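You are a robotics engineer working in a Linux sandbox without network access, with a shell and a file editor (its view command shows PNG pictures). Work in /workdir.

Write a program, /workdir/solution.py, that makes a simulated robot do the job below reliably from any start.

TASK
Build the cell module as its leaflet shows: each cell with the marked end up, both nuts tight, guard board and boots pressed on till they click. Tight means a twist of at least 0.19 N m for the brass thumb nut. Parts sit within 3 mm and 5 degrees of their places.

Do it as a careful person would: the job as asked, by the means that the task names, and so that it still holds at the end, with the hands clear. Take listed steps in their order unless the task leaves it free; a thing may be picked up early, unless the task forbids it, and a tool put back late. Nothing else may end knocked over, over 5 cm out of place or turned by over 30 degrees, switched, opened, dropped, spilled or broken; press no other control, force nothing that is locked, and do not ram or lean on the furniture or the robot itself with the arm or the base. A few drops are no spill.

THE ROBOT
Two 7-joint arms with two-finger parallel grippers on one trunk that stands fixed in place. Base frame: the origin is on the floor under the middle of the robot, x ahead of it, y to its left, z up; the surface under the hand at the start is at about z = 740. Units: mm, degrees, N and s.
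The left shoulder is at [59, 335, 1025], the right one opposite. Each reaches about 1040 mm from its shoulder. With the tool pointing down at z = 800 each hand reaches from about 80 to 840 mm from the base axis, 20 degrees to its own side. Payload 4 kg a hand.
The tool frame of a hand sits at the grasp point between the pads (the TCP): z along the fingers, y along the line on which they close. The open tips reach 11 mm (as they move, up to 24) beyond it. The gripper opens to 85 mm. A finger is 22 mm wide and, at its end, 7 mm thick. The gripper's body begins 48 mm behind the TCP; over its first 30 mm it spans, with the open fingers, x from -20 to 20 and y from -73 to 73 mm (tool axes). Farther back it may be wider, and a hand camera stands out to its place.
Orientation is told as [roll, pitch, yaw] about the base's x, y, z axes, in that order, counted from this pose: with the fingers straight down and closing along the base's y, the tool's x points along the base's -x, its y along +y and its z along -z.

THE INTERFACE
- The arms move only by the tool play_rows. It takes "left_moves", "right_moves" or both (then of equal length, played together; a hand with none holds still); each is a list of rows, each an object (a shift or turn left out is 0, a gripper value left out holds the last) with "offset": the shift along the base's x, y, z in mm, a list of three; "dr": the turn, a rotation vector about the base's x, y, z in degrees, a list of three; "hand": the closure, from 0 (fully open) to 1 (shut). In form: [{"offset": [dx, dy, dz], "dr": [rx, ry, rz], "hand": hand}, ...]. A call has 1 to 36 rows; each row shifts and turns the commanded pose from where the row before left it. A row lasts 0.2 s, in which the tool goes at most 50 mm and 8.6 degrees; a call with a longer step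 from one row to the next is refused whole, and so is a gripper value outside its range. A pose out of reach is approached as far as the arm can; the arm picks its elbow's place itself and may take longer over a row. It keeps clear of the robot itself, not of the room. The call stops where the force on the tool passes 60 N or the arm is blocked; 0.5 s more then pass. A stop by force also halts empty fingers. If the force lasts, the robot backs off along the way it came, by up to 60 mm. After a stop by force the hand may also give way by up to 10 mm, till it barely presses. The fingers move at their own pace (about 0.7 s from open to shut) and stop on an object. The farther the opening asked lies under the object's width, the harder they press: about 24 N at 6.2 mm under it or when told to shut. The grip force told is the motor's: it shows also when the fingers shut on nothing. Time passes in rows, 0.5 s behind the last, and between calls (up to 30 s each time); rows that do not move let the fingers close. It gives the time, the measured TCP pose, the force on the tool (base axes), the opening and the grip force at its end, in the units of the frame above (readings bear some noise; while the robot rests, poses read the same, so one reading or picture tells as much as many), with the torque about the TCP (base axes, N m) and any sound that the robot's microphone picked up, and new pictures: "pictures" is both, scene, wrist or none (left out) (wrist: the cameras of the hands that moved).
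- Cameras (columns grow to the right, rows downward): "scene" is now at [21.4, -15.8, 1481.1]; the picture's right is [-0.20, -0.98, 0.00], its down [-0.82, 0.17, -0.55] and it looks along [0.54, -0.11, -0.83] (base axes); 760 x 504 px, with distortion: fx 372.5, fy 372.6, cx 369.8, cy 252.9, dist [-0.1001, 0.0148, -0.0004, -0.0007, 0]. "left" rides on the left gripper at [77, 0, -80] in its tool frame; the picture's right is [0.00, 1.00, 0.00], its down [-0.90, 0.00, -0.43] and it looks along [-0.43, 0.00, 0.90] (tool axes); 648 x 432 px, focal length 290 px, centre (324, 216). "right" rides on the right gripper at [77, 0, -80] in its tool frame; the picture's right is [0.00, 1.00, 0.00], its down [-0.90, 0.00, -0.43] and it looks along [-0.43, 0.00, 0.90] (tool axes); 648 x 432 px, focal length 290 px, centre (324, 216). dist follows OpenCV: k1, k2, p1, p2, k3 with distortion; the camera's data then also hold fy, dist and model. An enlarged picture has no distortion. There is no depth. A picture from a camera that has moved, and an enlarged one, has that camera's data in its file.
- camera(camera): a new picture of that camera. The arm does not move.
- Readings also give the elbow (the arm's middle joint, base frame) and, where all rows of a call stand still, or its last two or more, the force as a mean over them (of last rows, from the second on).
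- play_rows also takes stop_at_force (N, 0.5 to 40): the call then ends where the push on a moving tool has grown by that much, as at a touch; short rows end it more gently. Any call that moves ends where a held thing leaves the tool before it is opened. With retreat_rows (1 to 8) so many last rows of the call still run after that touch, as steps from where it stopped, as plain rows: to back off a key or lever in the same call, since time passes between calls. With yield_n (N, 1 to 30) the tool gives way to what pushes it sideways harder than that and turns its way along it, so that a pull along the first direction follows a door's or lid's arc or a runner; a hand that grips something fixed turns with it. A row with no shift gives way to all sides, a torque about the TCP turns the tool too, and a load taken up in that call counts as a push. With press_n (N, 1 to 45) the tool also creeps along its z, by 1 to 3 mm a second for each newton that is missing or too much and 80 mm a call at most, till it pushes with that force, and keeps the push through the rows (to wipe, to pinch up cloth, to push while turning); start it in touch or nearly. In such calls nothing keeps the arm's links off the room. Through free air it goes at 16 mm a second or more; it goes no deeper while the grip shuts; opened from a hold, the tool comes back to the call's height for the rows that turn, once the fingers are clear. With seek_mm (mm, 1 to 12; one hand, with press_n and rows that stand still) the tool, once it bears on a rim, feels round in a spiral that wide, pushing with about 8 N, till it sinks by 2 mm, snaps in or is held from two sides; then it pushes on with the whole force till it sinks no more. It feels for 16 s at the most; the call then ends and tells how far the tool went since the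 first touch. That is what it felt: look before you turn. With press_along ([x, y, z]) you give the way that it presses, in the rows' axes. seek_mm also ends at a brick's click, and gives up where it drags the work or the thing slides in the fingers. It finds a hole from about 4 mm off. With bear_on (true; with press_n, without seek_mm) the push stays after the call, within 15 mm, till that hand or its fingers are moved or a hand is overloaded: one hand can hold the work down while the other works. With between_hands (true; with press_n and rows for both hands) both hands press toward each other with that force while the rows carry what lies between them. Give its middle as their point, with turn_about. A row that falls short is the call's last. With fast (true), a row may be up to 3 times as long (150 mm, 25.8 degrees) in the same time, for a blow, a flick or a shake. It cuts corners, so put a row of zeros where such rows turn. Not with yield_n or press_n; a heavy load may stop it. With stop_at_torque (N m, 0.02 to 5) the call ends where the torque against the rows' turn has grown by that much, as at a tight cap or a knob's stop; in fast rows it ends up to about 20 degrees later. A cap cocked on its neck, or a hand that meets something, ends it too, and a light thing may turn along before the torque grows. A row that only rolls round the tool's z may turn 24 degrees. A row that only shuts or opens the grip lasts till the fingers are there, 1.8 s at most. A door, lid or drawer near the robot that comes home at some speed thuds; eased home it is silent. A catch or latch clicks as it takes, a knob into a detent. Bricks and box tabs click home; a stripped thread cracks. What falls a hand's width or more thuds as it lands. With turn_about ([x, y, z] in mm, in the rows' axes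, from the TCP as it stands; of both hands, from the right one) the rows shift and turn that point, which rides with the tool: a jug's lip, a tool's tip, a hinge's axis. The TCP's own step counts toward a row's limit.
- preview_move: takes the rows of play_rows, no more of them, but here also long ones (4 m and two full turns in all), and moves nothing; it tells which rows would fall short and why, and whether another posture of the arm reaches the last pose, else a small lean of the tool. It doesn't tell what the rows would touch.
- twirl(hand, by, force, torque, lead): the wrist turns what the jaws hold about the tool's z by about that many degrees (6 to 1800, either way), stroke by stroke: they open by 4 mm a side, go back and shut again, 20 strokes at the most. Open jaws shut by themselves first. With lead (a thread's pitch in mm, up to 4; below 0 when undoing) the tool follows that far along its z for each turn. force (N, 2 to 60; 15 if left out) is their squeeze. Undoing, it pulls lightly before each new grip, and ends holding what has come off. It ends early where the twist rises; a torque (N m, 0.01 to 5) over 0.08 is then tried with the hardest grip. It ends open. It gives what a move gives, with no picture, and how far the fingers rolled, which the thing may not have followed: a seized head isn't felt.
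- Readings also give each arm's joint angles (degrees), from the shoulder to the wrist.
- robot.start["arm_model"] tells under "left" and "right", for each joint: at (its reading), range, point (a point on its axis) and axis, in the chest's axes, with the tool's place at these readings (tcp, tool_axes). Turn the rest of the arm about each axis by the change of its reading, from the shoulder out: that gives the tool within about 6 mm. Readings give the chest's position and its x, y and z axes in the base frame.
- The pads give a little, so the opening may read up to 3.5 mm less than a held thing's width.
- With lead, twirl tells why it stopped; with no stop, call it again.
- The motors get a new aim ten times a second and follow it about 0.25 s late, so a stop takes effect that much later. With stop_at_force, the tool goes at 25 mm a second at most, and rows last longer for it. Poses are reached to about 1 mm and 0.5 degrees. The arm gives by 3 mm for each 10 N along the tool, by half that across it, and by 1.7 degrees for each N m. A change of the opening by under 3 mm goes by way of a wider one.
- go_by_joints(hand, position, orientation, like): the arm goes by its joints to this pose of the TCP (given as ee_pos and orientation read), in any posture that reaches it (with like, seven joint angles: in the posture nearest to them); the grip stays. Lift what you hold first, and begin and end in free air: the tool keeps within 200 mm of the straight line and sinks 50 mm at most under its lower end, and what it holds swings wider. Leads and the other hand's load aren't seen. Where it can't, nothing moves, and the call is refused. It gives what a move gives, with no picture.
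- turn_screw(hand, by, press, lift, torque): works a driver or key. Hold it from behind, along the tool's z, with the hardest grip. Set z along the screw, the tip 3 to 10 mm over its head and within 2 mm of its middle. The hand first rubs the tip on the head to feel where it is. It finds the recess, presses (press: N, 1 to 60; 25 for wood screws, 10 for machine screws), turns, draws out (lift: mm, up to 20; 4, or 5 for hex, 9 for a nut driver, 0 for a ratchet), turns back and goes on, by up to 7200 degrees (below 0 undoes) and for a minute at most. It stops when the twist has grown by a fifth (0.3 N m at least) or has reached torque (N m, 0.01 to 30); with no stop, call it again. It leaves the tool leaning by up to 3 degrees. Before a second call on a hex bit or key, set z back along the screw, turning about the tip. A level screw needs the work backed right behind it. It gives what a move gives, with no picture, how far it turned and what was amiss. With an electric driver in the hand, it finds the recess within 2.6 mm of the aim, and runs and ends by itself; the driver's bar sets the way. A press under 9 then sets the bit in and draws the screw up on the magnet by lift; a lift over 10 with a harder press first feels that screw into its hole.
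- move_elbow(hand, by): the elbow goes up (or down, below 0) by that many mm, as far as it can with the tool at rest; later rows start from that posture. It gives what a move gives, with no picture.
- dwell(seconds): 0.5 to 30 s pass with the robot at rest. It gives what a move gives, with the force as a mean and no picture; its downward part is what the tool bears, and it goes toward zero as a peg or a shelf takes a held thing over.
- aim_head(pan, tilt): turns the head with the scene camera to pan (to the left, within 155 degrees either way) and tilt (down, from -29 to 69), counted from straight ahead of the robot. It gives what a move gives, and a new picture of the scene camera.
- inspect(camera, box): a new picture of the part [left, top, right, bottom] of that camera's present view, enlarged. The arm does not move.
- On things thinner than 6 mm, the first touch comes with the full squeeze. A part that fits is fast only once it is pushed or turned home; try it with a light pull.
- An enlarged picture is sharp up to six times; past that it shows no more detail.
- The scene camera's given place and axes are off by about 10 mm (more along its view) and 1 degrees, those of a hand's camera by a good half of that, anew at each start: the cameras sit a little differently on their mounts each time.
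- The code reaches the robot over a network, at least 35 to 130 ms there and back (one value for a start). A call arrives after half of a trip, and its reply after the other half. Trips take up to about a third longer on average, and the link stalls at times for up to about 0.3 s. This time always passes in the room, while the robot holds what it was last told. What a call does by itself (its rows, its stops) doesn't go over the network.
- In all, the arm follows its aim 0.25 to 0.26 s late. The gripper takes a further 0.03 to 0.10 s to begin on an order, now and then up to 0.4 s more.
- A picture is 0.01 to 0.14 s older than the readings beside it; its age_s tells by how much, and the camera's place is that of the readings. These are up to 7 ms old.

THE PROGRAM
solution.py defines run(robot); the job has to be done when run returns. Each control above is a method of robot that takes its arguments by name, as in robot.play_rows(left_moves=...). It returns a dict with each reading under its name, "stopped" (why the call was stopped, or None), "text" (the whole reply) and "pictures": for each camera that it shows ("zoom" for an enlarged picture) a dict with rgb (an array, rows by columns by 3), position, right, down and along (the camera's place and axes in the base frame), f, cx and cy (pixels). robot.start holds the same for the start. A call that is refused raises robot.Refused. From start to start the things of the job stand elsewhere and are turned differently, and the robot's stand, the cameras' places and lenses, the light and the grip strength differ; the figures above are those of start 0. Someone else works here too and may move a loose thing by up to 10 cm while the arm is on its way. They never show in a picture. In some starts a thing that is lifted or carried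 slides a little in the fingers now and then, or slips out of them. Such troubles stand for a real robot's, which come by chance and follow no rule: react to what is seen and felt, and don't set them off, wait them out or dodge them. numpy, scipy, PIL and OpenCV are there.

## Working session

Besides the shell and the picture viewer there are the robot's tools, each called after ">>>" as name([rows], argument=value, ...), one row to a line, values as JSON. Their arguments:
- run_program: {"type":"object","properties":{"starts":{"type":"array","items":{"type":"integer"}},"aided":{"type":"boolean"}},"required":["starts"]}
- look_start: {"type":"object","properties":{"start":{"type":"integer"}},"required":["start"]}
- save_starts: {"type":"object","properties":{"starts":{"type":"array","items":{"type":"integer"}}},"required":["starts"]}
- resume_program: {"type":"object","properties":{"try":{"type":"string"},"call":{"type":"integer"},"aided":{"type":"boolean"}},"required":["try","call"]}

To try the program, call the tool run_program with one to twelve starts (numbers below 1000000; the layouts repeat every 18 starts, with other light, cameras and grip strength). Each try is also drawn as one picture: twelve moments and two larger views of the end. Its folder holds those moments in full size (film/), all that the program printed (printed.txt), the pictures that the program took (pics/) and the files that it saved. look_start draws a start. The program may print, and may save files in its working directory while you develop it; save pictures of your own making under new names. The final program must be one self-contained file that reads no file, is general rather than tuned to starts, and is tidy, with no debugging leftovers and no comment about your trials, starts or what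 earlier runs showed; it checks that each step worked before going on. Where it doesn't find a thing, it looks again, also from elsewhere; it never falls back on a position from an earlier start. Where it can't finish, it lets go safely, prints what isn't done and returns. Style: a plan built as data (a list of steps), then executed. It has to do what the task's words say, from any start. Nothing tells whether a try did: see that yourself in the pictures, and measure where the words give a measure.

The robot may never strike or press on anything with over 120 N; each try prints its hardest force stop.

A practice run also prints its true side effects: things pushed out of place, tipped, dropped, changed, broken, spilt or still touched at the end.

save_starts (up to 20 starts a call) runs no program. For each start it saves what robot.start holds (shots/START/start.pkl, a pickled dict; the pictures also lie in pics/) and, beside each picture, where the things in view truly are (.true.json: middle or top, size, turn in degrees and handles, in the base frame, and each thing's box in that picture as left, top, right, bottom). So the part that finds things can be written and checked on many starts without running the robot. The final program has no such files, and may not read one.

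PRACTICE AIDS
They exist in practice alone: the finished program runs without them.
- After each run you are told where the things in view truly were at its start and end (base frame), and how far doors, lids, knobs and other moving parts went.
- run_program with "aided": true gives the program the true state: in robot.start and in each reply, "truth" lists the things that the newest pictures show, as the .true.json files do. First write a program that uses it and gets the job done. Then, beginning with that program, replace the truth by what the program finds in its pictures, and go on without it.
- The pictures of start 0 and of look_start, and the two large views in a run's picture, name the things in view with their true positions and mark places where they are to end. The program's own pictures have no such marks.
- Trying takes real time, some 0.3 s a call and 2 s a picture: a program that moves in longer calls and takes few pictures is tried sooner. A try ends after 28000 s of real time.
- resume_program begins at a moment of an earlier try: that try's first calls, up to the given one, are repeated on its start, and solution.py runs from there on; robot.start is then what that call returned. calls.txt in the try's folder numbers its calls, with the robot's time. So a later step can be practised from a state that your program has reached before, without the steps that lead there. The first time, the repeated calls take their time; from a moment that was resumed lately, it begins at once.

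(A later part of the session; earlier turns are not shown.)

```bash
cd /workdir; cat src/g_job.py; cat dev/harness.py dev/x_flip.py dev/x_drop.py
```

```text
# ---------------------------------------------------------------- the job

ATTEMPTS, SEATED, TIGHT, PITCH = 8, 2.2, 0.27, 1.0
SLIDES = [pose((x, 0, z + 15), rot(lean * Y)) @ pose(-15 * Z) for x in (-6, 0, 6) for z in (0, 6, 12) for lean in (-12, 0, 12)]


class Builder:
    """Carries out the steps of the plan."""

    def __init__(self, robot):
        self.rig = Rig(robot)
        self.bench = Bench(self.rig)
        self.planner = Planner(self.bench)
        self.subject, self.fumbles = None, 0

    def carry_out(self, step):
        """Works at a step till it is done, looking afresh after each setback."""
        self.rig.sounds.clear()
        self.planner.tried.clear()
        for attempt in range(ATTEMPTS):
            try:
                if not self.bench.module:
                    self.bench.first_survey()
                elif attempt:
                    self.clear_hands()
                    self.bench.review(self.subject)
                return self.bench.build_in(self.fit(step), step.seat)
            except Trouble as trouble:
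                print(f'{step.name}: {trouble}')
        raise Trouble(f'{ATTEMPTS} attempts at the {step.name} have failed')

    def clear_hands(self):
        for arm in self.rig.arms:
            if arm.load:
                self.set_down(arm, self.planner.resting_place(arm))
        self.bench.park()

    def fit(self, step):
        """Gets a part into its seat, going on with one that is there already, and returns it."""
        item = next((item for item in self.bench.loose(step.kind) if self.is_started(item, step)), None)
        if item and self.height(item, step) < SEATED and (step.finish is Builder.release or self.rig.latched):
            return item
        arm = self.grip_in_place(item, step) if item else self.fetch(step)
        if not (item and self.push_in(arm, step)):
            self.insert(arm, step)
        item = arm.load
        step.finish(self, arm, step)
        item.pose = self.seat(step)
        if not self.watch(arm, item) or self.height(item, step) > SEATED:
            raise Trouble(f'the {item.kind} is not seen in its seat')
        return item

    def seat(self, step, height=0):
        return self.bench.base.pose @ shifted(step.seat, height * Z)

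    def offset(self, item, step):
        return item.centre - apply(self.seat(step), item.model.middle)

    def height(self, item, step):
        """How far a part is above its seat."""
        return self.offset(item, step) @ self.bench.up

    def is_started(self, item, step):
        """Whether a part is in its seat or on the way into it."""
        height = self.height(item, step)
        gaps = [gap(item.pose @ turn, self.seat(step, height)) for turn in symmetries(item.kind)]
        return -5 < height < step.entry - 1 and any(distance < 4 and turn < 12 for distance, turn in gaps)

    def fetch(self, step):
        """Picks up a part so that it can go into its seat, if need be by way of free places; returns the arm."""
        for _ in range(4):
            items, goal = self.bench.strays(step.kind) or self.bench.loose(step.kind), self.seat(step, step.short)
            if not items:
                raise Trouble(f'no {step.kind} is in sight')
            self.subject = items[0]
            move = self.planner.route(items, goal, step.finish is Builder.tighten)
            if move.arm is None or self.fumbles >= 2:
                self.drag(move.item or items[0])
                raise Trouble(f'the {step.kind} could not be gripped where it lay')
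            self.grip(move)
            move.arm.move(shifted(move.arm.pose, 25 * Z), 10)
            if move.goal is goal:
                return move.arm
            if move.goal is None:
                self.turn_over(move.arm)
            else:
                self.set_down(move.arm, move.goal)
        raise Trouble(f'the {step.kind} does not come to lie as needed')

    def drag(self, item):
        """Draws a part out of a tight spot with the shut fingers."""
        self.subject, self.fumbles = item, 0
        arm, tool, stroke = self.planner.drag(item)
        self.bench.travel(arm, shifted(tool, 35 * Z), 0)
        arm.approach(shifted(tool, 12 * Z), 2)
        for seconds in (2.4, 1, 1, 1):
            arm.press(-Z, 5, seconds)
            if arm.play(line(arm.pose, stroke / 4, 3), stop_at_force=10)['stopped']:
                break
        arm.move(shifted(arm.pose, 50 * Z), 15)

    def turn_over(self, giver):
        """Hands the held part to the other hand, which sets it down the right way up."""
        item = giver.load
        self.measure_load(giver)
        move = self.planner.meeting(giver, item, giver.in_hand, giver.width)
        if move.arm is None:
            raise Trouble(f'the {item.kind} sits askew in the fingers')
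        self.bench.travel(giver, giver.holding_at(move.goal))
        tool = item.pose @ move.pick
        self.bench.travel(move.arm, tool @ pose(-80 * Z), move.grip.width + PICK_PLAY)
        move.arm.approach(tool @ pose(-28 * Z), 1.5)
        move.arm.approach(tool, 1.1)
        move.arm.take(item, move.grip.width)
        giver.let_go(-giver.pose[:3, 2])
        self.clear_hands()
        self.bench.review(item)

    def grip(self, move):
        """Looks once more from close by and grips the part."""
        bench, arm, item = self.bench, move.arm, move.item
        self.subject, up = item, way_out(item.pose @ move.pick)
        self.planner.tried.append(item.pose @ move.pick)
        bench.travel(arm, shifted(item.pose @ move.pick, HOVER * up), move.grip.width + PICK_PLAY)
        views = [arm.view(item)]
        spin = 0.01 if item.model.round and stance_of(item.pose) == 'upright' else 5
        refine([[item]], views, bench.things, FAR, (*SLIDING[:5], spin))
        if is_missed(item, views, bench.things):
            raise Trouble(f'the {item.kind} is no longer where it was')
        tool = item.pose @ move.pick
        self.fumbles += 1
        arm.approach(shifted(tool, 28 * up), 3)
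        arm.approach(tool, 1.1)
        if move.grip.depth < FIRM_DEPTH and bench.relief(item).headroom(apply(tool, arm.outline)) < 3:
            arm.press(-up, 8, 1.8)
        item.pose = tool @ inverse(move.place)
        arm.take(item, move.grip.width)
        self.fumbles = 0

    def grip_in_place(self, item, step):
        move = self.planner.in_place(item, self.rig.arms, step.finish is Builder.tighten)
        self.grip(move)
        return move.arm

    def measure_load(self, arm):
        """Finds how the held part sits in the fingers, also if it has slid; returns whether it is seen there."""
        item, tool = arm.load, arm.pose
        views, others = [arm.view(item)], [thing for thing in self.bench.things if thing is not item]
        trials = [Item(item.kind, tool @ slide @ arm.in_hand) for slide in SLIDES]
        refine([[item]], views, others, FAR, (1, 1, 1, 0.5, 1, 0.5), tool[:3, :3])
        refine([[trial] for trial in trials], views, others, FAR, (4, 0.5, 4, 0.5, 8, 0.5), tool[:3, :3])
        item.pose = max([item, *trials], key=lambda trial: agreement(trial, views, others).edges + 0.07 * (trial is item)).pose
        arm.in_hand = inverse(tool) @ item.pose
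        return not is_missed(item, views, others)

    def set_down(self, arm, place):
        item = arm.load
        self.bench.travel(arm, arm.holding_at(shifted(place, 35 * Z)))
        self.measure_load(arm)
        arm.approach(arm.holding_at(shifted(place, 16 * Z)), 3)
        arm.press(-Z, 5, 2.4)
        arm.let_go(way_out(arm.pose))
        item.pose = place

    def insert(self, arm, step):
        """Lines the held part up with its seat, by a picture of both, and pushes it in."""
        bench, item = self.bench, arm.load
        self.planner.tried.append(arm.holding_at(self.seat(step, step.short)))
        bench.travel(arm, arm.holding_at(self.seat(step, max(step.entry + 16, 45))))
        for _ in range(2):
            if not self.measure_load(arm):
                raise Trouble(f'the {item.kind} sits askew in the fingers')
            bench.track_module(arm)
            for height in (9, 4):
                arm.move(arm.holding_at(self.seat(step, step.entry + height)), 15)
            if self.push_in(arm, step):
                return
        raise Trouble(f'the {item.kind} does not go in')

    def push_in(self, arm, step):
        """Creeps down till the held part is in, feeling round where it sticks; else draws it out again."""
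        item, up, stalls = arm.load, self.bench.up, 0
        while length(np.cross(self.offset(item, step), up)) < 6:
            height = self.height(item, step)
            if height < step.short + 2 or self.rig.latched:
                arm.press(-up, 6, 0.8)
                return True
            if stalls == 3:
                break
            options = {'seek_mm': 3} if stalls == 2 else {}
            arm.press(-up, 12 if stalls else 8, min(height - step.short, 30) / 16 * (height < step.entry), **options)
            stalls += self.height(item, step) > height - 1
        arm.move(shifted(arm.pose, (step.entry + 16 - self.height(item, step)) * up), 8)
        return False

    def watch(self, arm, item):
        """Measures in a picture how high a part sits in the module; returns whether it is seen there."""
        bench = self.bench
        views = bench.track_module(arm, item)
        refine([[item]], views, bench.things, FAR, (0.1, 0.1, 3, 0.1, 0.1, 0.1), bench.base.pose[:3, :3])
        return is_seen(item, views, bench.things)

    def release(self, arm, step):
        arm.let_go(self.bench.up)

    def tighten(self, arm, step):
        """Runs a nut down, setting the hand back on its axis now and then, till it takes the twist on its seat."""
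        item, arm.load = arm.load, None
        for _ in range(10):
            stopped = self.rig.call('twirl', hand=arm.name, by=540, torque=TIGHT, lead=PITCH)['stopped']
            if arm.opening < arm.width - 6 or not self.watch(arm, item):
                raise Trouble('the nut is not on its post')
            if 'torque asked' in (stopped or '') and self.height(item, step) < SEATED:
                return arm.move(shifted(arm.pose, 60 * self.bench.up), 15)
            item.pose = self.seat(step, np.clip(self.height(item, step), 0, step.entry))
            tools = item.pose @ symmetries(item.kind) @ grips(item.kind)[0].tool
            arm.move(min(tools, key=lambda tool: gap(tool, arm.pose)[1]))
        raise Trouble('the nut does not get tight')

    def click(self, arm, step):
        """Presses a part home, first in the grip and then with the finger tips, till it has clicked and stays so."""
        item, up = arm.load, self.bench.up
        if not self.rig.latched:
            arm.press(-up, 12, 1.2)
            arm.press(-up, 5, 0.8)
        arm.let_go(up)
        if not self.rig.latched:
            self.poke(arm, item, step)

    def poke(self, arm, item, step):
        """Presses harder and harder with the shut fingers on a part that stands in its seat."""
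        item.pose, up = self.seat(step, step.entry / 4), self.bench.up
        if not self.watch(arm, item):
            raise Trouble(f'the {item.kind} is not seen in its seat')
        self.planner.tried.clear()
        move = self.planner.in_place(item, [arm])
        self.bench.travel(arm, shifted(item.pose @ move.pick, 32 * up), 0)
        for force, seconds in ((5, 2), (15, 1.6), (25, 1.6), (35, 1.6)):
            if not self.rig.latched:
                arm.press(-up, force, seconds)
        arm.move(shifted(arm.pose, 50 * up), 15)
        if not self.rig.latched:
            raise Trouble(f'the {item.kind} has not clicked')


# seat: the part's pose in the base's frame. entry: how far above the seat it first meets the module.
# short: how far above the seat the fingers or the thread stop it. finish: what is done from there.
Step = namedtuple('Step', 'name kind seat entry short finish', defaults=[0, Builder.release])
PLAN = [
    Step('temperature sensor', 'sensor', pose((0, 0, 12)), 22),
    *(Step('cell with + up', 'cell', pose((x, y, 12)), 22) for x in (-42, 14) for y in ROWS),
    *(Step('cell with - up', 'cell', pose((x, y, 12)) @ MODELS['cell'].flip, 22) for x in (-14, 42) for y in ROWS),
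    *(Step('spacer sleeve', 'sleeve', pose((x, 0, 12)), 98) for x in POSTS),
    Step('upper holder', 'holder', pose((0, 0, 62)), 48),
    *(Step('bus plate', 'plate', pose((x, 0, 82)), 9, 5.5) for x in (-28, 28)),
    Step('clamp cover', 'cover', pose((0, 0, 74)), 36),
    *(Step('thumb nut', 'nut', pose((x, 0, 100)), 10, 3.6, Builder.tighten) for x in POSTS),
    Step('guard board', 'board', pose((0, 0, 104)), 8, 0, Builder.click),
    *(Step(f'{colour} boot', f'{colour} boot', pose((*at, 15.7)), 15, 0, Builder.click) for colour, at in TERMINALS.items()),
]


def run(robot):
    builder, remaining = Builder(robot), list(PLAN)
    try:
        while remaining:
            builder.carry_out(remaining[0])
            remaining.pop(0)
        print('The module is built.')
    except Trouble as trouble:
        print(f"Stopped: {trouble}. Not done: {', '.join(step.name for step in remaining)}.")
    try:
        builder.clear_hands()
    except Trouble as trouble:
        print(f'The hands are not parked: {trouble}.')

# ======== development harness ========
import pickle, sys, os, time, traceback, glob
np.set_printoptions(suppress=True, precision=2, linewidth=220)
LOG = dict(n=0, pic=0, t0=time.time(), out=None, B=None)
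def log(*a):
    import re; print(re.sub(r'(?<=\S) +', ' ', ' '.join(map(str, a))).replace('[ ', '[').replace(' ]', ']').replace("'", ''), file=LOG['out'], flush=True)
def yawtilt(p): return np.array([*np.degrees(np.arcsin(p[:2, 2].clip(-1, 1))), np.degrees(np.arctan2(p[1, 0], p[0, 0]))])
def draw(view, items, others=None, gamma=.75):
    im = (255 * (view.rgb[:, :, ::-1] / 255.) ** gamma).astype(np.uint8).copy()
    for it in items:
        l, f = it.model.outline(apply(inverse(it.pose), view.eye)); P = apply(it.pose, l)[f]
        P = P[~Solids.union([it.solids, view.blockers, solids_of(others or [], it)]).hides(P + unit(view.eye - P) * np.minimum(it.model.limbs[f], 3)[:, None], view.eye)]
        for u in view.project(P)[0]:
            if abs(u).max() < 5000: cv2.circle(im, (int(u[0] * 16), int(u[1] * 16)), 14, (255, 0, 255), -1, cv2.LINE_AA, 4)
    return im
_call = Rig.call
def call(self, control, **kw):
    LOG['n'] += 1
    r = _call(self, control, **kw)
    if control in ('play_rows', 'twirl', 'dwell', 'go_by_joints', 'move_elbow'):
        h = kw.get('hand') or ('left' if 'left_moves' in kw else 'right'); a = self.arms[h == 'right']
        rows = kw.get(h + '_moves', []); B = LOG['B']; rel = ''
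        if B and B.bench.module and a.load:
            p = inverse(B.bench.base.pose) @ a.pose @ a.in_hand; rel = f"L{p[:3, 3].round(1)}{yawtilt(p).round(1)}"
        snd = {k: v for k, v in r.items() if k not in KNOWN and not k.startswith(('left', 'right', 'stopped'))}
        log(f"  #{LOG['n']} t{r['time']:.0f} {h[0]} {control if not rows else len(rows)}", np.sum([x['offset'] for x in rows], 0).round(1) if rows else '', {k: v for k, v in kw.items() if 'moves' not in k and k not in ('hand', 'press_along')} or '',
            'F', np.round(r.get(h + '_mean force', a.read('ft_force')), 1), f"w{a.opening:.1f}", rel, a.read('joint angles').round(0) if len(rows) > 9 or control == 'go_by_joints' else '', ('STOP ' + str(r['stopped'])[:110]) if r['stopped'] else '', snd or '')
    return r
_play = Arm.play
def play(self, poses, opening=None, **options):
    r = _play(self, poses, opening, **options)
    if not options and gap(self.pose, poses[-1])[0] > 15: log('SHORT', self.pose[:3, 3], poses[-1][:3, 3], np.array(self.posture(poses[0])), np.array(self.posture(poses[-1])), [l for l in r['text'].split('\n') if 'reach' in l])
    return r
Arm.play = play
KNOWN = {'time', 'stopped', 'text', 'pictures', 'truth', 'chest position', 'chest axes', 'head pan, tilt'}
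Rig.call = call
_refine = refine
def refine(groups, views, things, *a, **k):
    caller = sys._getframe(1).f_code.co_name
    before = [g[0].pose for g in groups]
    _refine(groups, views, things, *a, **k)
    if caller != 'settle' and len(groups) == 1 and views:
        it = groups[0][0]; LOG['pic'] += 1
        d = it.pose[:3, :3] @ before[0][:3, :3].T
        log(f"  fit{LOG['pic']} {caller} {it.kind} at {it.centre.round(1)} moved {it.centre - apply(before[0], it.model.middle)} {rotvec(d)} agree {np.array(agreement(it, views, things))}")
        cv2.imwrite(f"fit{LOG['pic']:03d}.jpg", draw(views[0], groups[0], things), [1, 85])
        if os.path.exists('/workdir/dev/KEEP') and len(views) == 1:
            pickle.dump(dict(views=[dict(rgb=v.rgb, given=v.frame, f=v.f, centre=v.centre, balance=v.camera.balance, blockers=(v.blockers.frames, v.blockers.halves, v.blockers.rounds)) for v in views],
                         things=[(t.kind, t.pose) for t in things], group=[things.index(t) for t in groups[0] if t in things], before=before[0]), open(f"fit{LOG['pic']:03d}.pkl", 'wb'))
def save_state(B, index):
    b = B.bench
    pickle.dump(dict(index=index, things=[(t.kind, t.pose) for t in b.things], module=[b.things.index(t) for t in b.module], middle=b.middle, model=B.rig.readings['arm_model'],
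                     cams=[(c.correction, c.balance) for c in B.rig.cameras], n=LOG['n'], time=B.rig.readings['time'], at=[a.pose for a in B.rig.arms]), open(f'state{index:02d}.pkl', 'wb'))
    log(f"STATE {index} call {LOG['n']} real {time.time() - LOG['t0']:.0f}s cpu {time.process_time():.0f}s")
def dump_views(views):
    return [dict(rgb=v.rgb, given=v.frame, f=v.f, centre=v.centre, balance=v.camera.balance, blockers=(v.blockers.frames, v.blockers.halves, v.blockers.rounds)) for v in views]
_print = print
def print(*a, **k):
    if k or 'Stopped' in a[0] or 'built' in a[0]: _print(*[x if k else x[:90] for x in a], **k)
    if not k: log('PRINT', *a)
    if not k and 'rng' in LOG and re.search('in sight|no way', a[0]) and 'Stopped' not in a[0]:
        if a[0] in LOG['said'] or 'in sight' in a[0]: raise GiveUp(a[0])
        LOG['said'].append(a[0])
_take_stock = Bench.take_stock
def take_stock(self, finder, suspect=None, **k):
    before = list(self.things)
    pickle.dump(dict(views=dump_views(finder.views), things=[(t.kind, t.pose) for t in before], group=[before.index(t) for t in self.module], before=dict(corner=finder.corner, size=finder.size, suspect=before.index(suspect) if suspect in before else None, options=k)), open(f"stock{LOG['n']:04d}.pkl", 'wb'))
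    _take_stock(self, finder, suspect, **k)
    f = lambda ts: [f'{t.kind}{t.centre.round(0)}{angle(t.pose[:3, 2], Z):.0f}' for t in ts]
    log('STOCK', LOG['n'], len(finder.views), 'gone', f(t for t in before if t not in self.things), 'new', f(t for t in self.things if t not in before) if before else '', 'missing', list(filter(self.missing, KIT)), 'LOST' * int(self.module_lost))
Bench.take_stock = take_stock
_fit_module = Bench.fit_module
def fit_module(self, views, *a):
    _fit_module(self, views, *a)
    e, _, n = np.array([agreement(item, views, self.things) for item in self.module]).T
    log(f'  module edges {e @ n / max(n.sum(), 1):.2f} of {n.sum():.0f}')
Bench.fit_module = fit_module
_grip = Builder.grip
def grip(self, m):
    t = m.item.pose @ m.pick; g = t if m.goal is None else m.goal @ m.place
    log(f"MOVE {m.item.kind}{m.item.centre.round(0)}{angle(m.item.pose[:3, 2], Z):.0f} {m.cost:.0f}{m.arm.name[0]} w{m.grip.width} d{m.grip.depth} {angle(t[:3,2],-Z):.0f}/{angle(g[:3,2],-Z):.0f} to {'HAND' if m.goal is None else m.goal[:3, 3].round(0)}")
    _grip(self, m)
Builder.grip = grip
_carry_out = Builder.carry_out
def carry_out(self, step):
    index = [s is step for s in PLAN].index(True); LOG['step'] = index
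    if not self.bench.module: self.bench.first_survey()
    if index < len(self.bench.module) - 1: return
    if index > LOG.get('last', 99): raise Trouble('enough')
    save_state(self, index); log('STEP', index, step.name)
    LOG['said'] = []
    try: _carry_out(self, step)
    except (Trouble, GiveUp) as t:
        if 'rng' not in LOG: raise Trouble(t)
        log('PRINT FAILED', step.name, t); _print('FAILED', step.name); self.clear_hands(); b = self.bench
        V = b.tour(self.rig.arms[int(b.base.centre[1] < 0)], [(b.base.pose[:3, 3] + 60 * X, 0, 10)], 480)
        for v in V: cv2.imwrite(f'failed{index}.jpg', v.rgb[:, :, ::-1])
        for t in self.rig.readings.get('truth') or []:
            if step.kind in t['name']: log('TRUE', t['name'], t['centre'], t['tilt'])
        if b.strays(step.kind) or step.kind in ('holder', 'cover'): raise Trouble('failed')
        KIT[step.kind] = KIT[step.kind]._replace(count=KIT[step.kind].count - b.missing(step.kind))
class GiveUp(Exception): pass
Builder.carry_out = carry_out
_init = Builder.__init__
def init(self, robot):
    LOG['B'] = self; LOG['resume'] = None
    if robot.start['time'] >= 1:
        here = np.array([robot.start['left_ee_pos'], robot.start['right_ee_pos']])
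        S = [(pickle.load(open(f, 'rb')), f) for f in glob.glob('/workdir/runs/*/state*.pkl')]
        s, f = min(S, key=lambda sf: np.abs(np.array(sf[0]['at'])[:, :3, 3] - here).sum() + abs(sf[0]['time'] - robot.start['time']))
        log('resumed from', f, s['time'], robot.start['time']); robot.start.setdefault('arm_model', s['model']); LOG['resume'] = s
    _init(self, robot)
Builder.__init__ = init
_first_survey = Bench.first_survey
def first_survey(b):
    s = LOG['resume']
    if s:
        b.things = [Item(*t) for t in s['things']]; b.module = [b.things[i] for i in s['module']]; b.middle = s['middle']; LOG['n'] = s['n']
        for c, (corr, bal) in zip(b.rig.cameras, s['cams']): c.correction, c.balance = corr, bal
    else:
        _first_survey(b)
        for t in b.things: log(t.kind, t.centre, yawtilt(t.pose))
Bench.first_survey = first_survey
_follow = Arm.follow
def follow(self, poses, opening=None):
    rng, done = LOG.get('rng'), LOG.setdefault('dropped', set())
    if rng and self.load and len(poses) > 6 and sys._getframe(1).f_code.co_name == 'travel' and LOG['step'] not in done:
        done.add(LOG['step'])
        if rng.random() < LOG['chance'].get(self.load.kind, LOG['chance']['*']):
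            k = int(rng.integers(1, len(poses) - 1)); poses = [*poses, poses[-1], poses[-1]][:k + 4]
            rows = [{'offset': (b - a)[:3, 3].tolist(), 'dr': rotvec(b[:3, :3] @ a[:3, :3].T).tolist()} for a, b in zip(poses, poses[1:])]
            rows[k - 1]['hand'] = 1 - min(self.width + 6, 85) / 85
            if len(rows) > 36: self.rig.call('play_rows', **{self.name + '_moves': rows[:-36]})
            self.rig.call('play_rows', **{self.name + '_moves': rows[-36:]}); self.follow_load()
            lost, self.load = self.load, None
            raise Trouble(f'INJECTED drop {lost.kind} {apply(inverse(LOG["B"].bench.base.pose), lost.centre).round()}')
    _follow(self, poses, opening)
Arm.follow = follow
_run = run
def run(robot):
    LOG['out'] = open('out.txt', 'w'); cv2.setNumThreads(1)
    if 'chance' in LOG and robot.start['time'] < 1: LOG['rng'] = np.random.default_rng(int(1000 * robot.start['left_ee_pos'][0] + 10 * robot.start['right_ee_pos'][2]))
    if 'rng' in LOG and LOG['rng'].random() < 0.5: LOG['chance']['cell'] = 0
    try:
        _run(robot); after(LOG['B'])
    except Exception:
        log('CRASH', traceback.format_exc())
    log(f"END real {time.time() - LOG['t0']:.0f}s cpu {time.process_time():.0f}s")
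def after(B):
    b = B.bench; arm = B.rig.arms[int(b.base.centre[1] < 0)]
    views = b.tour(arm, [(b.base.pose[:3, 3] + 60 * Z, h, 40) for h in (0, -90, 180, 90)], 280)
    for t in B.rig.readings.get('truth') or []: log('TRUE', t['name'], apply(inverse(b.base.pose), t['centre']).round(1), t['tilt'])
    for t in b.module[-5:]: _refine([[t]], views, b.things, FAR, (3, 3, 3, .1, .1, .1))
    log('FINAL', *[f'{t.kind}{(inverse(b.base.pose) @ t.pose)[:3, 3].round(1)}' for t in b.module[-5:]])
    cv2.imwrite('final.jpg', np.hstack([v.rgb[:, :, ::-1] for v in views]))
    b.park()

def run(robot):
    LOG['out'] = open('out.txt', 'w'); cv2.setNumThreads(1)
    try: experiment(robot)
    except Exception: log('CRASH', traceback.format_exc())
def reverse_meeting(self, giver, item, in_hand, width):
    taker, best = next(arm for arm in self.bench.rig.arms if arm is not giver), Move(np.inf)
    offers = pose(MEETING, rot(-90 * giver.side * X) @ level(15, 360)) @ pose(-item.model.middle)
    giving, holder = giver.strain(offers @ inverse(in_hand)), gripper(width).solids.moved(inverse(in_hand))
    for grip, turn in itertools.product(grips(item.kind), symmetries(item.kind)):
      for dx in (0, 30) if item.kind in ('cover', 'holder') else (0,):
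        tool = turn @ shifted(grip.tool, dx * X)
        if tool[2, 2] > 0.999 and grip.cost < best.cost:
            strain = np.maximum(giving, taker.strain(offers @ tool))
            room = holder.distance(apply(line(tool, -40 * Z, 10), gripper(grip.width).hull)).min()
            if strain.min() < 0.8 and room > 1:
                best = min(best, Move(grip.cost + 25 * strain.min() + 40 / room, taker, item, grip, tool, tool, offers[strain.argmin()]), key=cost_of)
    return best
def get(B, kind):
    b = B.bench; step = [s for s in PLAN if s.kind == kind][-1]; B.planner.tried.clear()
    loose = b.loose
    if kind in ('nut', 'plate'):
        other = max(loose(kind), key=lambda t: length(t.centre - B.subject.centre)); b.module.append(other)
    for attempt in range(5):
        try:
            B.clear_hands(); b.review(B.subject)
            arm = B.fetch(step); ok = B.measure_load(arm); log('RES got', kind, ok, attempt); B.clear_hands(); break
        except Trouble as t: log('RES trouble', kind, t)
    del b.module[1:]
def experiment(robot):
    B = Builder(robot); b = B.bench; b.first_survey(); P = B.planner
    n = int(robot.start['left_ee_pos'][0] * 10) % 2
    for kind in [('nut', 'holder', 'plate'), ('board', 'cover', 'plate')][n]:
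      log('STEP 0', kind)
      try:
        it = B.subject = b.loose(kind)[0]
        if kind == 'plate':
            for _ in range(3):
                c = it.centre; B.drag(it); B.clear_hands(); b.review(it); it = B.subject = min(b.loose(kind), key=lambda t: length(t.centre - c)); log('RES dragged', it.centre - c, angle(it.pose[:3, 2], Z))
        else:
            m = P.in_place(it, B.rig.arms); B.grip(m); m.arm.move(shifted(m.arm.pose, 25 * Z), 10)
            P.meeting = lambda *a: reverse_meeting(P, *a)
            def flipped(arm):
                arm.origin = pose((0, 0, 2000), rot(180 * X)); return Planner.resting_place(P, arm)
            P.resting_place = flipped
            try: B.turn_over(m.arm)
            finally: del P.meeting, P.resting_place
            log('RES flipped', [(t.centre, angle(t.pose[:3, 2], Z)) for t in b.loose(kind)])
            B.subject = min(b.loose(kind), key=lambda t: t.pose[2, 2])
      except Trouble as t: log('RES setup trouble', kind, t)
      get(B, kind)
LOG['chance'] = {'*': 0.55, 'cell': 0.4}
```

```bash
cd /workdir; grep -n "RES\|^STEP\|CRASH" runs/025_start1/out.txt | cut -c1-200; echo; awk '/^STEP 0 plate/{p=1} p' runs/025_start1/out.txt | grep -v "^  fit.*take_stock\|module edges" | awk '/RES dragged/{n++} n>=3' | cut -c1-220 | head -70
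```

```text
55:STEP 0 nut
106:RES flipped [(array([428.8 , 70.44, 746.4]), np.float64(178.8558216469702)), (array([606.22, 46.91, 752.68]), np.float64(1.633337033760042))]
182:RES got nut True 0
193:STEP 0 holder
198:RES setup trouble holder the holder is no longer where it was
223:RES got holder True 0
234:STEP 0 plate
263:RES dragged [-0.28 -0.53 -0.11] 0.6946678073829445
294:RES dragged [-0.71 -0.67 0.3] 0.3391515917928018
323:RES dragged [-2.42 -5.41 -0.13] 0.576769040477569
367:RES trouble plate the fingers did not get hold of the plate
388:RES trouble plate the fingers did not get hold of the plate
410:RES trouble plate the plate could not be gripped where it lay
431:RES trouble plate the plate could not be gripped where it lay
453:RES trouble plate the fingers did not get hold of the plate

RES dragged [-2.42 -5.41 -0.13] 0.576769040477569
  #364 t928 r 18 [-142.9 -597.2 102.4] F [-0.5 -0.8 0.2] w84.5 [-68. 33. -74. 82. 31. 88. 86.] 
  #365 t933 l 15 [166.4 -391.5 -95.1] F [0.2 -0.2 -0.] w84.8 [34. 28. 16. 91. -5. 39. 134.] 
  #367 t941 l 36 [51.1 -2.6 9.5] F [0.3 0.3 0.3] w84.8 [38. 51. 60. 60. -57. 86. -94.] 
  #368 t942 l 2 [0. 0. 0.] F [0.2 0. 0.] w84.8 
  #370 t946 l 18 [11. 31.1 -6.9] F [-0.1 -0. 0.] w84.8 [21. 56. 42. 37. -50. 100. 0.] 
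  #372 t950 l 11 [-20.7 -57.3 6.8] F [0.3 -0.1 0.2] w84.8 [36. 55. 45. 37. -33. 96. 20.] 
  #374 t953 l 10 [-36.4 -34.9 -9.1] F [0.1 0. 0.2] w84.8 [56. 51. 49. 56. -18. 78. 43.] 
  #376 t957 l 16 [-170.4 457.2 94.2] F [-0.4 0.7 0.] w84.8 [10. 19. 49. 85. -14. 82. 129.] 
  #377 t962 r 18 [170.6 574.1 -90.5] F [0.9 0.7 0.] w84.5 [17. 54. -61. 61. 66. 76. 95.] 
  #379 t970 r 36 [11.1 -13.3 2.4] F [-0.2 -0.3 0.] w84.5 [18. 47. -31. 56. 18. 64. -118.] 
  #381 t974 r 16 [17. -45.8 -10.3] F [0. 0.3 -0.4] w84.5 [6. 56. -52. 49. 28. 75. -27.] 
  #383 t977 r 8 [-20.9 43. 7.] F [0.1 0.5 0.2] w84.5 
  #385 t980 r 11 [-36.2 34.1 -9.8] F [-0.5 -0.3 -0.2] w84.5 [32. 53. -42. 52. 54. 81. -5.] 
STOCK 386 10 gone [] new [] missing [] 
MOVE plate[679. 82. 757.]0 235l w48 d4.0 6/6 to [408. 151. 740.]
  #387 t997 r 18 [-140.9 -591.6 101.3] F [-0.4 -0.8 0.3] w84.5 [-68. 34. -76. 82. 32. 88. 84.] 
  #388 t1001 l 16 [232.9 -423.1 -224.8] F [0.3 -0.5 -0.1] w58.1 [33. 71. 54. 33. -50. 94. -5.] 
  #389 t1002 l 3 [-1.5 0.2 3.7] F [-0.2 0.2 0.2] w58.1 
  #390 t1004 l 3 [0.7 -0.6 -12.1] F [0.1 0.1 -0.2] w58.1 
  fit24 grip plate at [679.2 82.3 756.7] moved [-0.07 0.22 -0.] [0. -0. -0.01] agree [0.77 1. 104.]
  #392 t1006 l 6 [0.6 0.2 -28.1] {stop_at_force: 6} F [-0.3 0.8 -0.3] w58.1 
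  #393 t1008 l 6 [-0.3 -0. -29.1] {stop_at_force: 6} F [0.8 0.5 0.5] w58.1 
  #394 t1009 l 3 [0. 0. 0.] F [0.4 0.3 0.2] w48.0 
  #395 t1011 l 5 [0. 0. 25.] F [0. -0.2 -0.4] w48.0 L[191.6 -220.1 22.8][-0.3 -3.6 -3.2] 
  #396 t1014 l 12 [-271.3 69.1 51.9] F [-0.5 -0. -0.5] w48.0 L[268.8 45.4 93.9][-0.2 -3.9 -31.3] [65. 41. 59. 109. -38. 60. 41.] 
  #397 t1016 l 4 [0.5 -0.7 -57.5] F [0.2 -0.2 -1.3] w48.0 L[268.2 48.1 35.5][-0.4 -4. -31.8] 
  fit25 measure_load plate at [408.2 151.5 774.7] moved [-0.51 0.24 -0.39] [0.11 -0.02 -0.01] agree [0.75 1. 102.]
  #399 t1018 l 4 [-0.4 0.1 -17.7] {stop_at_force: 6} F [0. 0.3 -0.8] w48.0 L[267.8 51. 18.6][-0.5 -4.2 -31.3] 
  #400 t1020 l 11 [0. 0. 0.] {press_n: 5} F [-0.2 0.2 1.3] w48.0 L[267.3 51.3 4.1][-0.4 -4.1 -31.3] [60. 50. 50. 112. -48. 50. 47.] 
  #401 t1021 l 1 [-0. 0. 0.3] F [-1.2 -1.1 4.1] w48.0 
  #402 t1023 l 3 [0. 0. 0.] F [-0.1 -0.2 0.2] w52.6 
  #403 t1025 l 6 [0. 0. 60.] F [-0.5 0.4 0.4] w52.6 
MOVE plate[408. 151. 741.]0 102r w56 d1.5 0/4 to [459. -87. 831.]
  #404 t1038 l 14 [38.2 355.6 244.] F [0. 0.7 0.4] w52.6 [12. 20. 54. 85. -16. 83. 131.] 
  #405 t1044 r 20 [-41.3 658.1 -187.2] F [0.7 0.6 0.4] w67.0 [35. 54. -44. 67. 36. 72. -16.] 
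  #406 t1045 r 5 [1.4 0.8 -62.3] F [0. -0. -0.] w67.0 
  fit26 grip plate at [407.9 149.9 741.] moved [0.07 -1.58 -0.] [0. -0. 0.42] agree [0.73 0.95 107.]
  #408 t1047 r 6 [0.2 -1.2 -26.5] {stop_at_force: 6} F [1.2 -0.2 0.5] w67.0 
  #409 t1049 r 6 [0. -0.6 -27.9] {stop_at_force: 6} F [-0.1 0. -1.] w67.0 
  #410 t1051 r 9 [0. 0. 0.] {press_n: 8} F [-2.1 -1.7 7.3] w64.1 
  #411 t1053 r 3 [0. 0. 0.] F [-1.9 -1.8 12.2] w46.7 STOP stopped in row 2 (right hand): the held thing left the tool; the commanded pose is now the measured one 
  #412 t1054 r 3 [0. 0. 0.] F [-0.2 0.1 0.1] w65.9 
RES trouble plate the fingers did not get hold of the plate
  #413 t1060 r 24 [41.2 -658. 301.2] F [-0.2 -0.5 0.2] w65.9 [-67. 32. -74. 83. 31. 87. 85.] 
  #414 t1064 l 15 [-61.6 -204.6 -54.4] F [-0.2 -0.1 -0.2] w52.6 [70. 9. 76. 110. -10. 68. 15.] 
  #415 t1073 l 36 [-60.5 -204.3 -55.2] F [-0. -0.1 0.1] w84.8 [100. 11. 40. 123. 29. 47. 157.] 
  #417 t1081 l 36 [68.9 89.6 3.7] F [0.3 -0.6 -0.2] w84.8 [80. 10. 76. 123. -32. 48. 6.] 
  #418 t1086 l 21 [38.5 50.1 2.1] F [0.2 -0.1 -0.2] w84.8 [46. 40. 85. 111. -57. 94. -92.] 
  #420 t1091 l 19 [22.6 -68.8 12.7] F [-0.2 -0.2 0.2] w84.8 [47. 39. 60. 84. -38. 95. -29.] 
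  #422 t1094 l 14 [-17.1 -59.3 0.4] F [-0.3 -0. -0.2] w84.8 [59. 41. 49. 75. -20. 94. 4.] 
  #424 t1099 l 17 [-41.4 13.7 4.1] F [-0.3 0.1 -0.1] w84.8 [66. 21. 32. 99. 5. 68. 67.] 
STOCK 425 5 gone [] new [] missing [] 
MOVE plate[408. 150. 740.]0 120l w56 d1.5 0/4 to [459. -87. 831.]
  #426 t1112 l 8 [13.2 30.2 -136.4] F [0.2 -0.6 -0.4] w66.2 
  #427 t1114 l 4 [0.6 -0.3 -31.] F [0. -0.1 -0.5] w66.2 
  fit28 grip plate at [408.7 150.5 740.4] moved [0.31 0.4 -0.] [-0. -0. 0.05] agree [0.82 1. 107.]
  #429 t1116 l 6 [-0.2 -0.3 -25.8] {stop_at_force: 6} F [0.5 -0.3 -0.2] w66.2 
  #430 t1117 l 6 [-0.4 0.1 -28.1] {stop_at_force: 6} F [-0.2 0.1 0.1] w66.2 
  #431 t1118 l 1 [-0.1 0.8 0.9] {stop_at_force: 6} F [0.2 0. -0.3] w66.2 
  #432 t1121 l 9 [0. 0. 0.] {press_n: 8} F [-0.3 1.2 7.5] w66.2 
  #433 t1123 l 3 [0. 0. 0.] F [-1.4 0.8 17.5] w48.3 
  #434 t1125 l 3 [0. 0. 0.] F [0.2 -0.2 0.2] w65.3 
RES trouble plate the fingers did not get hold of the plate
  #435 t1130 l 17 [37.8 355.5 301.1] F [-0.1 0.4 0.6] w65.3 [-0. 18. 33. 86. -9. 80. 124.] 
  #436 t1131 l 3 [2.4 -1.4 8.6] F [-0.1 -0.3 0.3] w65.3 
  #437 t1135 l 15 [-61.8 -204.2 -53.5] F [0.2 -0.6 -0.2] w65.3 [36. 5. 34. 109. -3. 67. 5.] 
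  #438 t1144 l 36 [-63.3 -203. -52.3] F [-0.2 -0.2 0.] w85.2 [67. 9. 1. 122. 37. 51. 148.] 
  #440 t1152 l 36 [71.3 88.2 2.6] F [0.5 0.7 -0.2] w85.2 [44. 5. 33. 122. -22. 43. -6.] 
  #441 t1156 l 21 [39.9 49.3 1.4] F [0.1 -0.4 0.4] w85.2 [34. 24. 56. 110. -46. 75. -106.] 
```

```bash
cd /workdir; cat dev/x_plate.py; ls runs | tail -12; f=$(ls -d runs/024*| head -1); grep -v "^  fit\|module edges" $f/out.txt | tail -60 | cut -c1-170
```

```text
def run(robot):
    LOG['out'] = open('out.txt', 'w'); cv2.setNumThreads(1)
    try: experiment(robot)
    except Exception: log('CRASH', traceback.format_exc())
def experiment(robot):
    B = Builder(robot); b = B.bench; b.first_survey()
    for it, on_mat in zip(b.loose('plate'), (False, True)):
        relief = b.relief(it)
        if on_mat:
            global SPARE
            SPARE = np.mgrid[-140:100:10, -280:281:10, 0:1].reshape(3, -1).T
        places = list(b.free_places(it, level(30), relief))
        if not places: log('RES no place'); continue
        m = min((B.planner.direct(it, p, relief) for p in places), key=cost_of); arm = m.arm
        if arm is None: continue
        g = grips('plate')[0]; m2 = B.planner.direct(it, shifted(m.goal, 30 * Z), relief, arms=[arm])
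        B.grip(m2); arm.move(shifted(arm.pose, 25 * Z), 10); B.set_down(arm, m.goal)
        for force, play, squeeze, lean, keep in [(3, 10, 9, 0, 0), (8, 10, 9, 0, 0), (8, 4, 9, 0, 0), (15, 4, 9, 0, 0), (25, 4, 9, 0, 0), (15, 10, 9, 0, 0), (8, 4, 3, 0, 0), (15, 4, 3, 0, 0), (8, 4, 9, 20, 0), (15, 4, 9, 20, 0), (15, 4, 9, 0, 1), (8, 4, 9, 0, 0), (15, 4, 9, 0, 0)]:
            it.pose = pose((*it.pose[:2, 3], m.goal[2, 3]), swing(it.pose[:3, 2], Z) @ it.pose[:3, :3])
            T = symmetries('plate') @ g.tool; k = int(np.argmin(awkwardness(arm, it.pose @ T)))
            tilt = pose(20 * Z) @ pose(axes=rot(lean * Y)) @ pose(-20 * Z)
            if arm.strain(it.pose @ T[k] @ tilt) > arm.strain(it.pose @ T[k] @ inverse(tilt)): tilt = inverse(tilt)
            pick = T[k] @ tilt
            b.travel(arm, shifted(it.pose @ pick, 55 * Z), 66)
            refine([[it]], [arm.view(it)], b.things, WIDE, SLIDING)
            tool = it.pose @ pick
            arm.set_fingers(56 + play)
            arm.approach(shifted(tool, 28 * Z), 3); arm.approach(shifted(tool, (4 + lean / 5) * Z), 1.1)
            arm.press(-Z, force, 2.4); z0 = arm.pose[2, 3] - m.goal[2, 3]; f0 = arm.read('mean force')[2]; w0 = arm.opening
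            if keep: arm.play([arm.pose] * 6, 56 - squeeze, press_n=force)
            else: arm.set_fingers(56 - squeeze)
            w1, f1 = arm.opening, arm.read('mean force')[2]
            arm.move(shifted(arm.pose, 12 * Z), 6); w2 = arm.opening
            arm.set_fingers(47); arm.play([arm.pose, shifted(arm.pose, 30 * X), arm.pose, arm.pose]); w3 = arm.opening
            held = Item('plate', shifted(it.pose, 10 * Z)); v = arm.view(held); LOG['pic'] += 1; cv2.imwrite(f"held{LOG['pic']}.jpg", v.rgb[:, :, ::-1])
            log('RES', on_mat, (force, play, squeeze, lean, keep), f'tip{z0 - tip_reach(w0):.1f} f{f0:.0f} w{w0:.1f} -> f{f1:.0f} w{w1:.1f} lift {w2:.1f} shake {w3:.1f}', 'OK' if w3 > 53 else '')
            if w3 > 53: arm.press(-Z, 5, 2)
            arm.set_fingers(66); arm.move(shifted(arm.pose, 50 * Z), 15)
023_start63
023_start64
023_start65
024_start1
024_start2
024_start6
025_start1
025_start12
025_start15
025_start2
025_start6
025_start9
  #339 t611 l 3 [0. 0. 0.] F [-0.2 0. -0.] w66.6 
  #340 t613 l 6 [0. 0. 50.] F [0.1 0.1 0.2] w66.6 
  #341 t615 l 5 [-0.9 -2.3 33.] F [-0.2 0.2 0.] w66.6 
  #342 t616 l 4 [1.5 -0.8 -31.2] F [0. -0.3 -0.3] w66.6 
  #344 t618 l 3 [0. 0. 0.] F [-0.1 0.2 -0.2] w60.1 
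  #345 t620 l 6 [-2.2 3.1 -26.6] {stop_at_force: 6} F [0.2 0.8 0.4] w60.1 
  #346 t622 l 6 [-0.7 -0.7 -25.6] {stop_at_force: 6} F [-0.3 -0.2 2.9] w60.1 
  #347 t622 l 1 [0.7 1. -0.7] {stop_at_force: 6} F [-2.8 0.6 4.1] w60.1 
  #348 t623 l 1 [0.5 1. -0.7] {stop_at_force: 6} F [-2.3 -2.4 6.4] w60.7 
  #349 t626 l 11 [0. 0. 0.] {press_n: 8} F [-2.9 -0.9 7.8] w60.7 [26. 58. -2. 68. -4. 65. -25.] 
  #350 t627 l 3 [0. 0. 0.] F [-3. 1.4 10.5] w56.0 
  #351 t629 l 5 [0. 0. 12.] F [0.1 0.5 -0.5] w56.0 
  #352 t630 l 3 [-0.7 -0.3 6.2] F [0.2 0.2 -0.5] w56.0 
  #353 t631 l 3 [0. 0. 0.] F [0.2 0. -0.5] w56.0 
  #354 t633 l 3 [0. 0. 0.] F [0.3 -0.1 0.3] w56.0 
RES True (8, 4, 9, 0, 0) tip2.3 f8 w60.7 -> f10 w56.0 lift 56.0 shake 56.0 OK
  #356 t635 l 10 [0. 0. 0.] {press_n: 5} F [-0.4 0.3 1.7] w56.0 [26. 58. -2. 68. -4. 65. -25.] 
  #357 t637 l 3 [0. 0. 0.] F [0.1 0.3 0.2] w66.7 
  #358 t639 l 6 [0. 0. 50.] F [-0.2 0.2 0.4] w66.7 
  #359 t641 l 5 [-1.4 -0.7 31.9] F [-0.1 0. 0.1] w66.7 
  #360 t642 l 4 [-0.1 0.6 -30.7] F [0. 0.1 -0.2] w66.7 
  #362 t644 l 3 [0. 0. 0.] F [0.1 0. 0.] w60.3 
  #363 t646 l 6 [1.2 0.5 -26.6] {stop_at_force: 6} F [-0.5 0.5 1.2] w60.3 
  #364 t647 l 5 [0.5 -0.3 -24.7] {stop_at_force: 6} F [-0.6 -0.7 4.1] w60.3 
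  #365 t650 l 11 [0. 0. 0.] {press_n: 15} F [-3.6 1.4 14.] w61.5 [26. 58. -2. 68. -4. 65. -26.] 
  #366 t652 l 3 [0. 0. 0.] F [-2.6 1.5 16.4] w56.2 
  #367 t653 l 5 [0. 0. 12.] F [-0.3 -0.2 -0.6] w56.2 
  #368 t655 l 3 [2.2 -0.8 10.7] F [0.3 -0.1 -0.] w56.2 
  #369 t656 l 3 [0. 0. 0.] F [0. -0.1 -0.3] w56.2 
  #370 t657 l 3 [0. 0. 0.] F [-0.1 -0.9 -0.7] w56.2 
RES True (15, 4, 9, 0, 0) tip2.3 f14 w61.5 -> f16 w56.2 lift 56.2 shake 56.2 OK
  #372 t660 l 10 [0. 0. 0.] {press_n: 5} F [-0.4 0.5 1.6] w56.2 [26. 58. -2. 67. -4. 66. -26.] 
  #373 t662 l 3 [0. 0. 0.] F [0.1 0. 0.2] w66.2 
  #374 t663 l 6 [0. 0. 50.] F [-0.1 -0.2 0.1] w66.2 
  #375 t665 l 5 [-4.6 1.4 32.6] F [0. 0.3 -0.2] w66.2 
  #376 t667 l 4 [0.1 -0.7 -32.] F [0.4 -0.1 0.2] w66.2 
  #378 t668 l 3 [0. 0. 0.] F [0. -0.2 -0.1] w60.5 
  #379 t670 l 6 [2.4 -0.2 -26.2] {stop_at_force: 6} F [-0.6 0. -0.7] w60.5 
  #380 t672 l 5 [-1.1 0. -23.4] {stop_at_force: 6} F [-0.6 0.8 1.4] w60.5 
  #381 t675 l 11 [0. 0. 0.] {press_n: 25} F [-8.4 3.1 22.3] w62.2 [26. 58. -2. 67. -4. 66. -26.] 
  #382 t676 l 3 [0. 0. 0.] F [-8.4 5.4 27.7] w55.9 
  #383 t678 l 5 [0. 0. 12.] F [-1.5 1.7 8.9] w55.9 
  #384 t679 l 3 [-0.1 0. 11.9] F [0.4 0.1 -0.1] w55.9 
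CRASH Traceback (most recent call last):
  File "solution.py", line 1739, in run
    try: experiment(robot)
         ~~~~~~~~~~^^^^^^^
  File "solution.py", line 1769, in experiment
    arm.move(shifted(arm.pose, 12 * Z), 6); w2 = arm.opening
    ~~~~~~~~^^^^^^^^^^^^^^^^^^^^^^^^^^^^^^
  File "solution.py", line 914, in move
    self.follow(self.course(goal, stride))
    ~~~~~~~~~~~^^^^^^^^^^^^^^^^^^^^^^^^^^^
  File "solution.py", line 1716, in follow
    _follow(self, poses, opening)
    ~~~~~~~^^^^^^^^^^^^^^^^^^^^^^
  File "solution.py", line 908, in follow
    raise Trouble(f"the {self.name} arm fell short by {distance:.0f} mm ({stopped or out of reach})")
<run_path>.Trouble: the left arm fell short by 5 mm (out of reach)
```

```bash
cd /workdir; for s in 2 6 9 12 15; do echo == $s; awk '/^STEP 0 plate/{p=1} p' runs/025_start$s/out.txt | awk '/RES dragged/{n++} n>=3' | grep -A2 "MOVE\|press_n: 8\|RES" | grep "MOVE\|press_n: 8\|RES\| 3 \[0. 0. 0.\]" | cut -c1-150; done
```

```text
== 2
RES dragged [1.45 1.02 -0.42] 0.0961626343867336
MOVE plate[647. 13. 757.]0 54l w56 d3.5 0/3 to [385. 40. 831.]
RES trouble plate the fingers did not get hold of the plate
MOVE plate[652. 13. 757.]0 55l w56 d3.5 0/3 to [385. 40. 831.]
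  #416 t1031 l 9 [0. 0. 0.] {press_n: 8} F [-1. 1.2 6.5] w67.6 
  #417 t1032 l 3 [0. 0. 0.] F [-1.2 1.2 8.] w48.0 
  #418 t1034 l 3 [0. 0. 0.] F [2.7 -0.6 -1.7] w66.9 
RES trouble plate the fingers did not get hold of the plate
RES trouble plate the plate could not be gripped where it lay
MOVE plate[649. 12. 757.]20 190l w48 d4.5 20/0 to [521. 91. 745.]
MOVE plate[521. 91. 746.]0 99l w56 d1.5 0/3 to [385. 40. 831.]
  #507 t1265 l 9 [0. 0. 0.] {press_n: 8} F [-2.2 0.6 7.] w67.1 
  #508 t1267 l 3 [0. 0. 0.] F [-2.4 1.3 15.3] w49.2 
  #509 t1269 l 3 [0. 0. 0.] F [0.2 -0.1 0.2] w66.2 
RES trouble plate the fingers did not get hold of the plate
MOVE plate[520. 91. 747.]0 81r w56 d2.5 6/6 to [385. 40. 831.]
  #545 t1359 r 9 [0. 0. 0.] {press_n: 8} F [-1.9 -0.6 7.1] w67.3 
  #546 t1360 r 3 [0. 0. 0.] F [-2.6 -2.5 11.5] w55.9 
RES got plate True 4
== 6
RES dragged [-0.43 0.51 0.05] 0.32698360850076025
MOVE plate[635. -91. 757.]0 4r w56 d5.5 6/6 to [515. -31. 834.]
RES got plate True 0
== 9
RES dragged [-6.51 -12.63 -0.4] 0.03126747799466487
MOVE plate[686. -50. 757.]0 34r w56 d5.5 6/4 to [459. 31. 830.]
RES got plate True 0
== 12
RES dragged [0.36 0.66 0.03] 0.08205598580235915
MOVE plate[688. -43. 758.]0 9r w56 d5.5 6/4 to [487. -67. 832.]
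RES got plate True 0
  #656 t1753 r 3 [0. 0. 0.] F [-0. -0.1 0.1] w56.1 
RES trouble plate the plate slipped out of the fingers
MOVE plate[685. -42. 758.]0 10l w56 d6.5 18/16 to [487. -67. 832.]
RES got plate True 1
== 15
RES dragged [0.23 -0.35 0.02] 1.2045439007979795
MOVE plate[684. 9. 758.]1 11l w56 d6.0 13/12 to [575. -18. 834.]
RES got plate True 0
```

```bash
cd /workdir; grep -h "^RES" runs/024*/out.txt | cut -c1-120 | sort -k3,7 | awk '{print}' | head -70
```

```text
RES False (15, 10, 9, 0, 0) tip2.4 f14 w66.2 -> f20 w56.0 lift 56.0 shake 56.0 OK
RES False (15, 10, 9, 0, 0) tip2.4 f15 w67.2 -> f19 w56.0 lift 56.0 shake 56.0 OK
RES False (15, 4, 3, 0, 0) tip2.2 f14 w60.2 -> f17 w56.0 lift 56.0 shake 56.0 OK
RES False (15, 4, 3, 0, 0) tip2.3 f15 w60.7 -> f18 w55.9 lift 55.9 shake 55.9 OK
RES False (15, 4, 9, 0, 0) tip2.0 f15 w60.5 -> f19 w55.7 lift 55.7 shake 55.7 OK
RES False (15, 4, 9, 0, 0) tip2.1 f14 w61.2 -> f17 w55.8 lift 55.8 shake 55.8 OK
RES False (15, 4, 9, 0, 0) tip2.2 f14 w60.5 -> f17 w56.1 lift 56.1 shake 56.1 OK
RES False (15, 4, 9, 0, 0) tip2.2 f14 w61.5 -> f18 w55.9 lift 55.9 shake 55.9 OK
RES False (15, 4, 9, 0, 0) tip2.3 f14 w60.6 -> f17 w55.5 lift 55.5 shake 55.5 OK
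RES True (15, 4, 9, 0, 0) tip1.8 f14 w60.2 -> f16 w55.9 lift 55.9 shake 55.9 OK
RES True (15, 4, 9, 0, 0) tip2.3 f14 w61.5 -> f16 w56.2 lift 56.2 shake 56.2 OK
RES False (15, 4, 9, 0, 1) tip2.2 f14 w61.2 -> f16 w56.1 lift 56.1 shake 56.1 OK
RES False (15, 4, 9, 0, 1) tip2.3 f14 w61.6 -> f16 w55.8 lift 55.8 shake 55.8 OK
RES False (15, 4, 9, 20, 0) tip3.3 f14 w57.9 -> f15 w56.1 lift 56.1 shake 56.1 OK
RES False (15, 4, 9, 20, 0) tip3.6 f14 w61.5 -> f18 w55.9 lift 55.9 shake 55.9 OK
RES False (25, 4, 9, 0, 0) tip1.9 f23 w62.3 -> f29 w56.1 lift 56.1 shake 56.1 OK
RES False (25, 4, 9, 0, 0) tip2.1 f23 w62.1 -> f27 w56.0 lift 56.0 shake 56.0 OK
RES False (3, 10, 9, 0, 0) tip2.2 f3 w66.4 -> f6 w56.1 lift 56.1 shake 56.1 OK
RES False (3, 10, 9, 0, 0) tip2.3 f3 w66.1 -> f7 w55.9 lift 55.9 shake 55.9 OK
RES False (3, 10, 9, 0, 0) tip2.6 f2 w66.4 -> f8 w55.7 lift 55.7 shake 55.7 OK
RES True (3, 10, 9, 0, 0) tip2.0 f3 w66.4 -> f7 w55.9 lift 55.9 shake 55.9 OK
RES True (3, 10, 9, 0, 0) tip2.5 f3 w66.2 -> f6 w55.9 lift 55.9 shake 55.9 OK
RES False (8, 10, 9, 0, 0) tip2.2 f7 w66.8 -> f11 w56.2 lift 56.2 shake 56.2 OK
RES False (8, 10, 9, 0, 0) tip2.5 f7 w66.6 -> f13 w56.0 lift 56.0 shake 56.0 OK
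RES False (8, 10, 9, 0, 0) tip2.6 f8 w67.2 -> f14 w56.1 lift 56.1 shake 56.1 OK
RES True (8, 10, 9, 0, 0) tip2.0 f8 w66.9 -> f11 w56.0 lift 56.0 shake 56.0 OK
RES True (8, 10, 9, 0, 0) tip2.6 f8 w67.4 -> f11 w56.0 lift 56.0 shake 56.0 OK
RES False (8, 4, 3, 0, 0) tip2.2 f8 w61.0 -> f11 w56.0 lift 56.0 shake 56.0 OK
RES False (8, 4, 3, 0, 0) tip2.3 f8 w60.8 -> f9 w56.0 lift 56.0 shake 56.0 OK
RES False (8, 4, 9, 0, 0) tip2.0 f8 w60.5 -> f10 w56.1 lift 56.1 shake 56.1 OK
RES False (8, 4, 9, 0, 0) tip2.2 f8 w61.1 -> f10 w55.8 lift 55.8 shake 55.8 OK
RES False (8, 4, 9, 0, 0) tip2.3 f8 w60.4 -> f11 w56.0 lift 56.0 shake 56.0 OK
RES False (8, 4, 9, 0, 0) tip2.3 f8 w61.3 -> f9 w56.0 lift 56.0 shake 56.0 OK
RES False (8, 4, 9, 0, 0) tip2.4 f8 w60.2 -> f12 w55.9 lift 55.9 shake 55.9 OK
RES True (8, 4, 9, 0, 0) tip1.8 f8 w61.0 -> f10 w56.0 lift 56.0 shake 56.0 OK
RES True (8, 4, 9, 0, 0) tip2.3 f8 w60.7 -> f10 w56.0 lift 56.0 shake 56.0 OK
RES False (8, 4, 9, 20, 0) tip3.4 f8 w60.7 -> f11 w56.2 lift 56.2 shake 56.2 OK
RES False (8, 4, 9, 20, 0) tip3.5 f8 w60.8 -> f10 w56.3 lift 56.3 shake 56.3 OK
```

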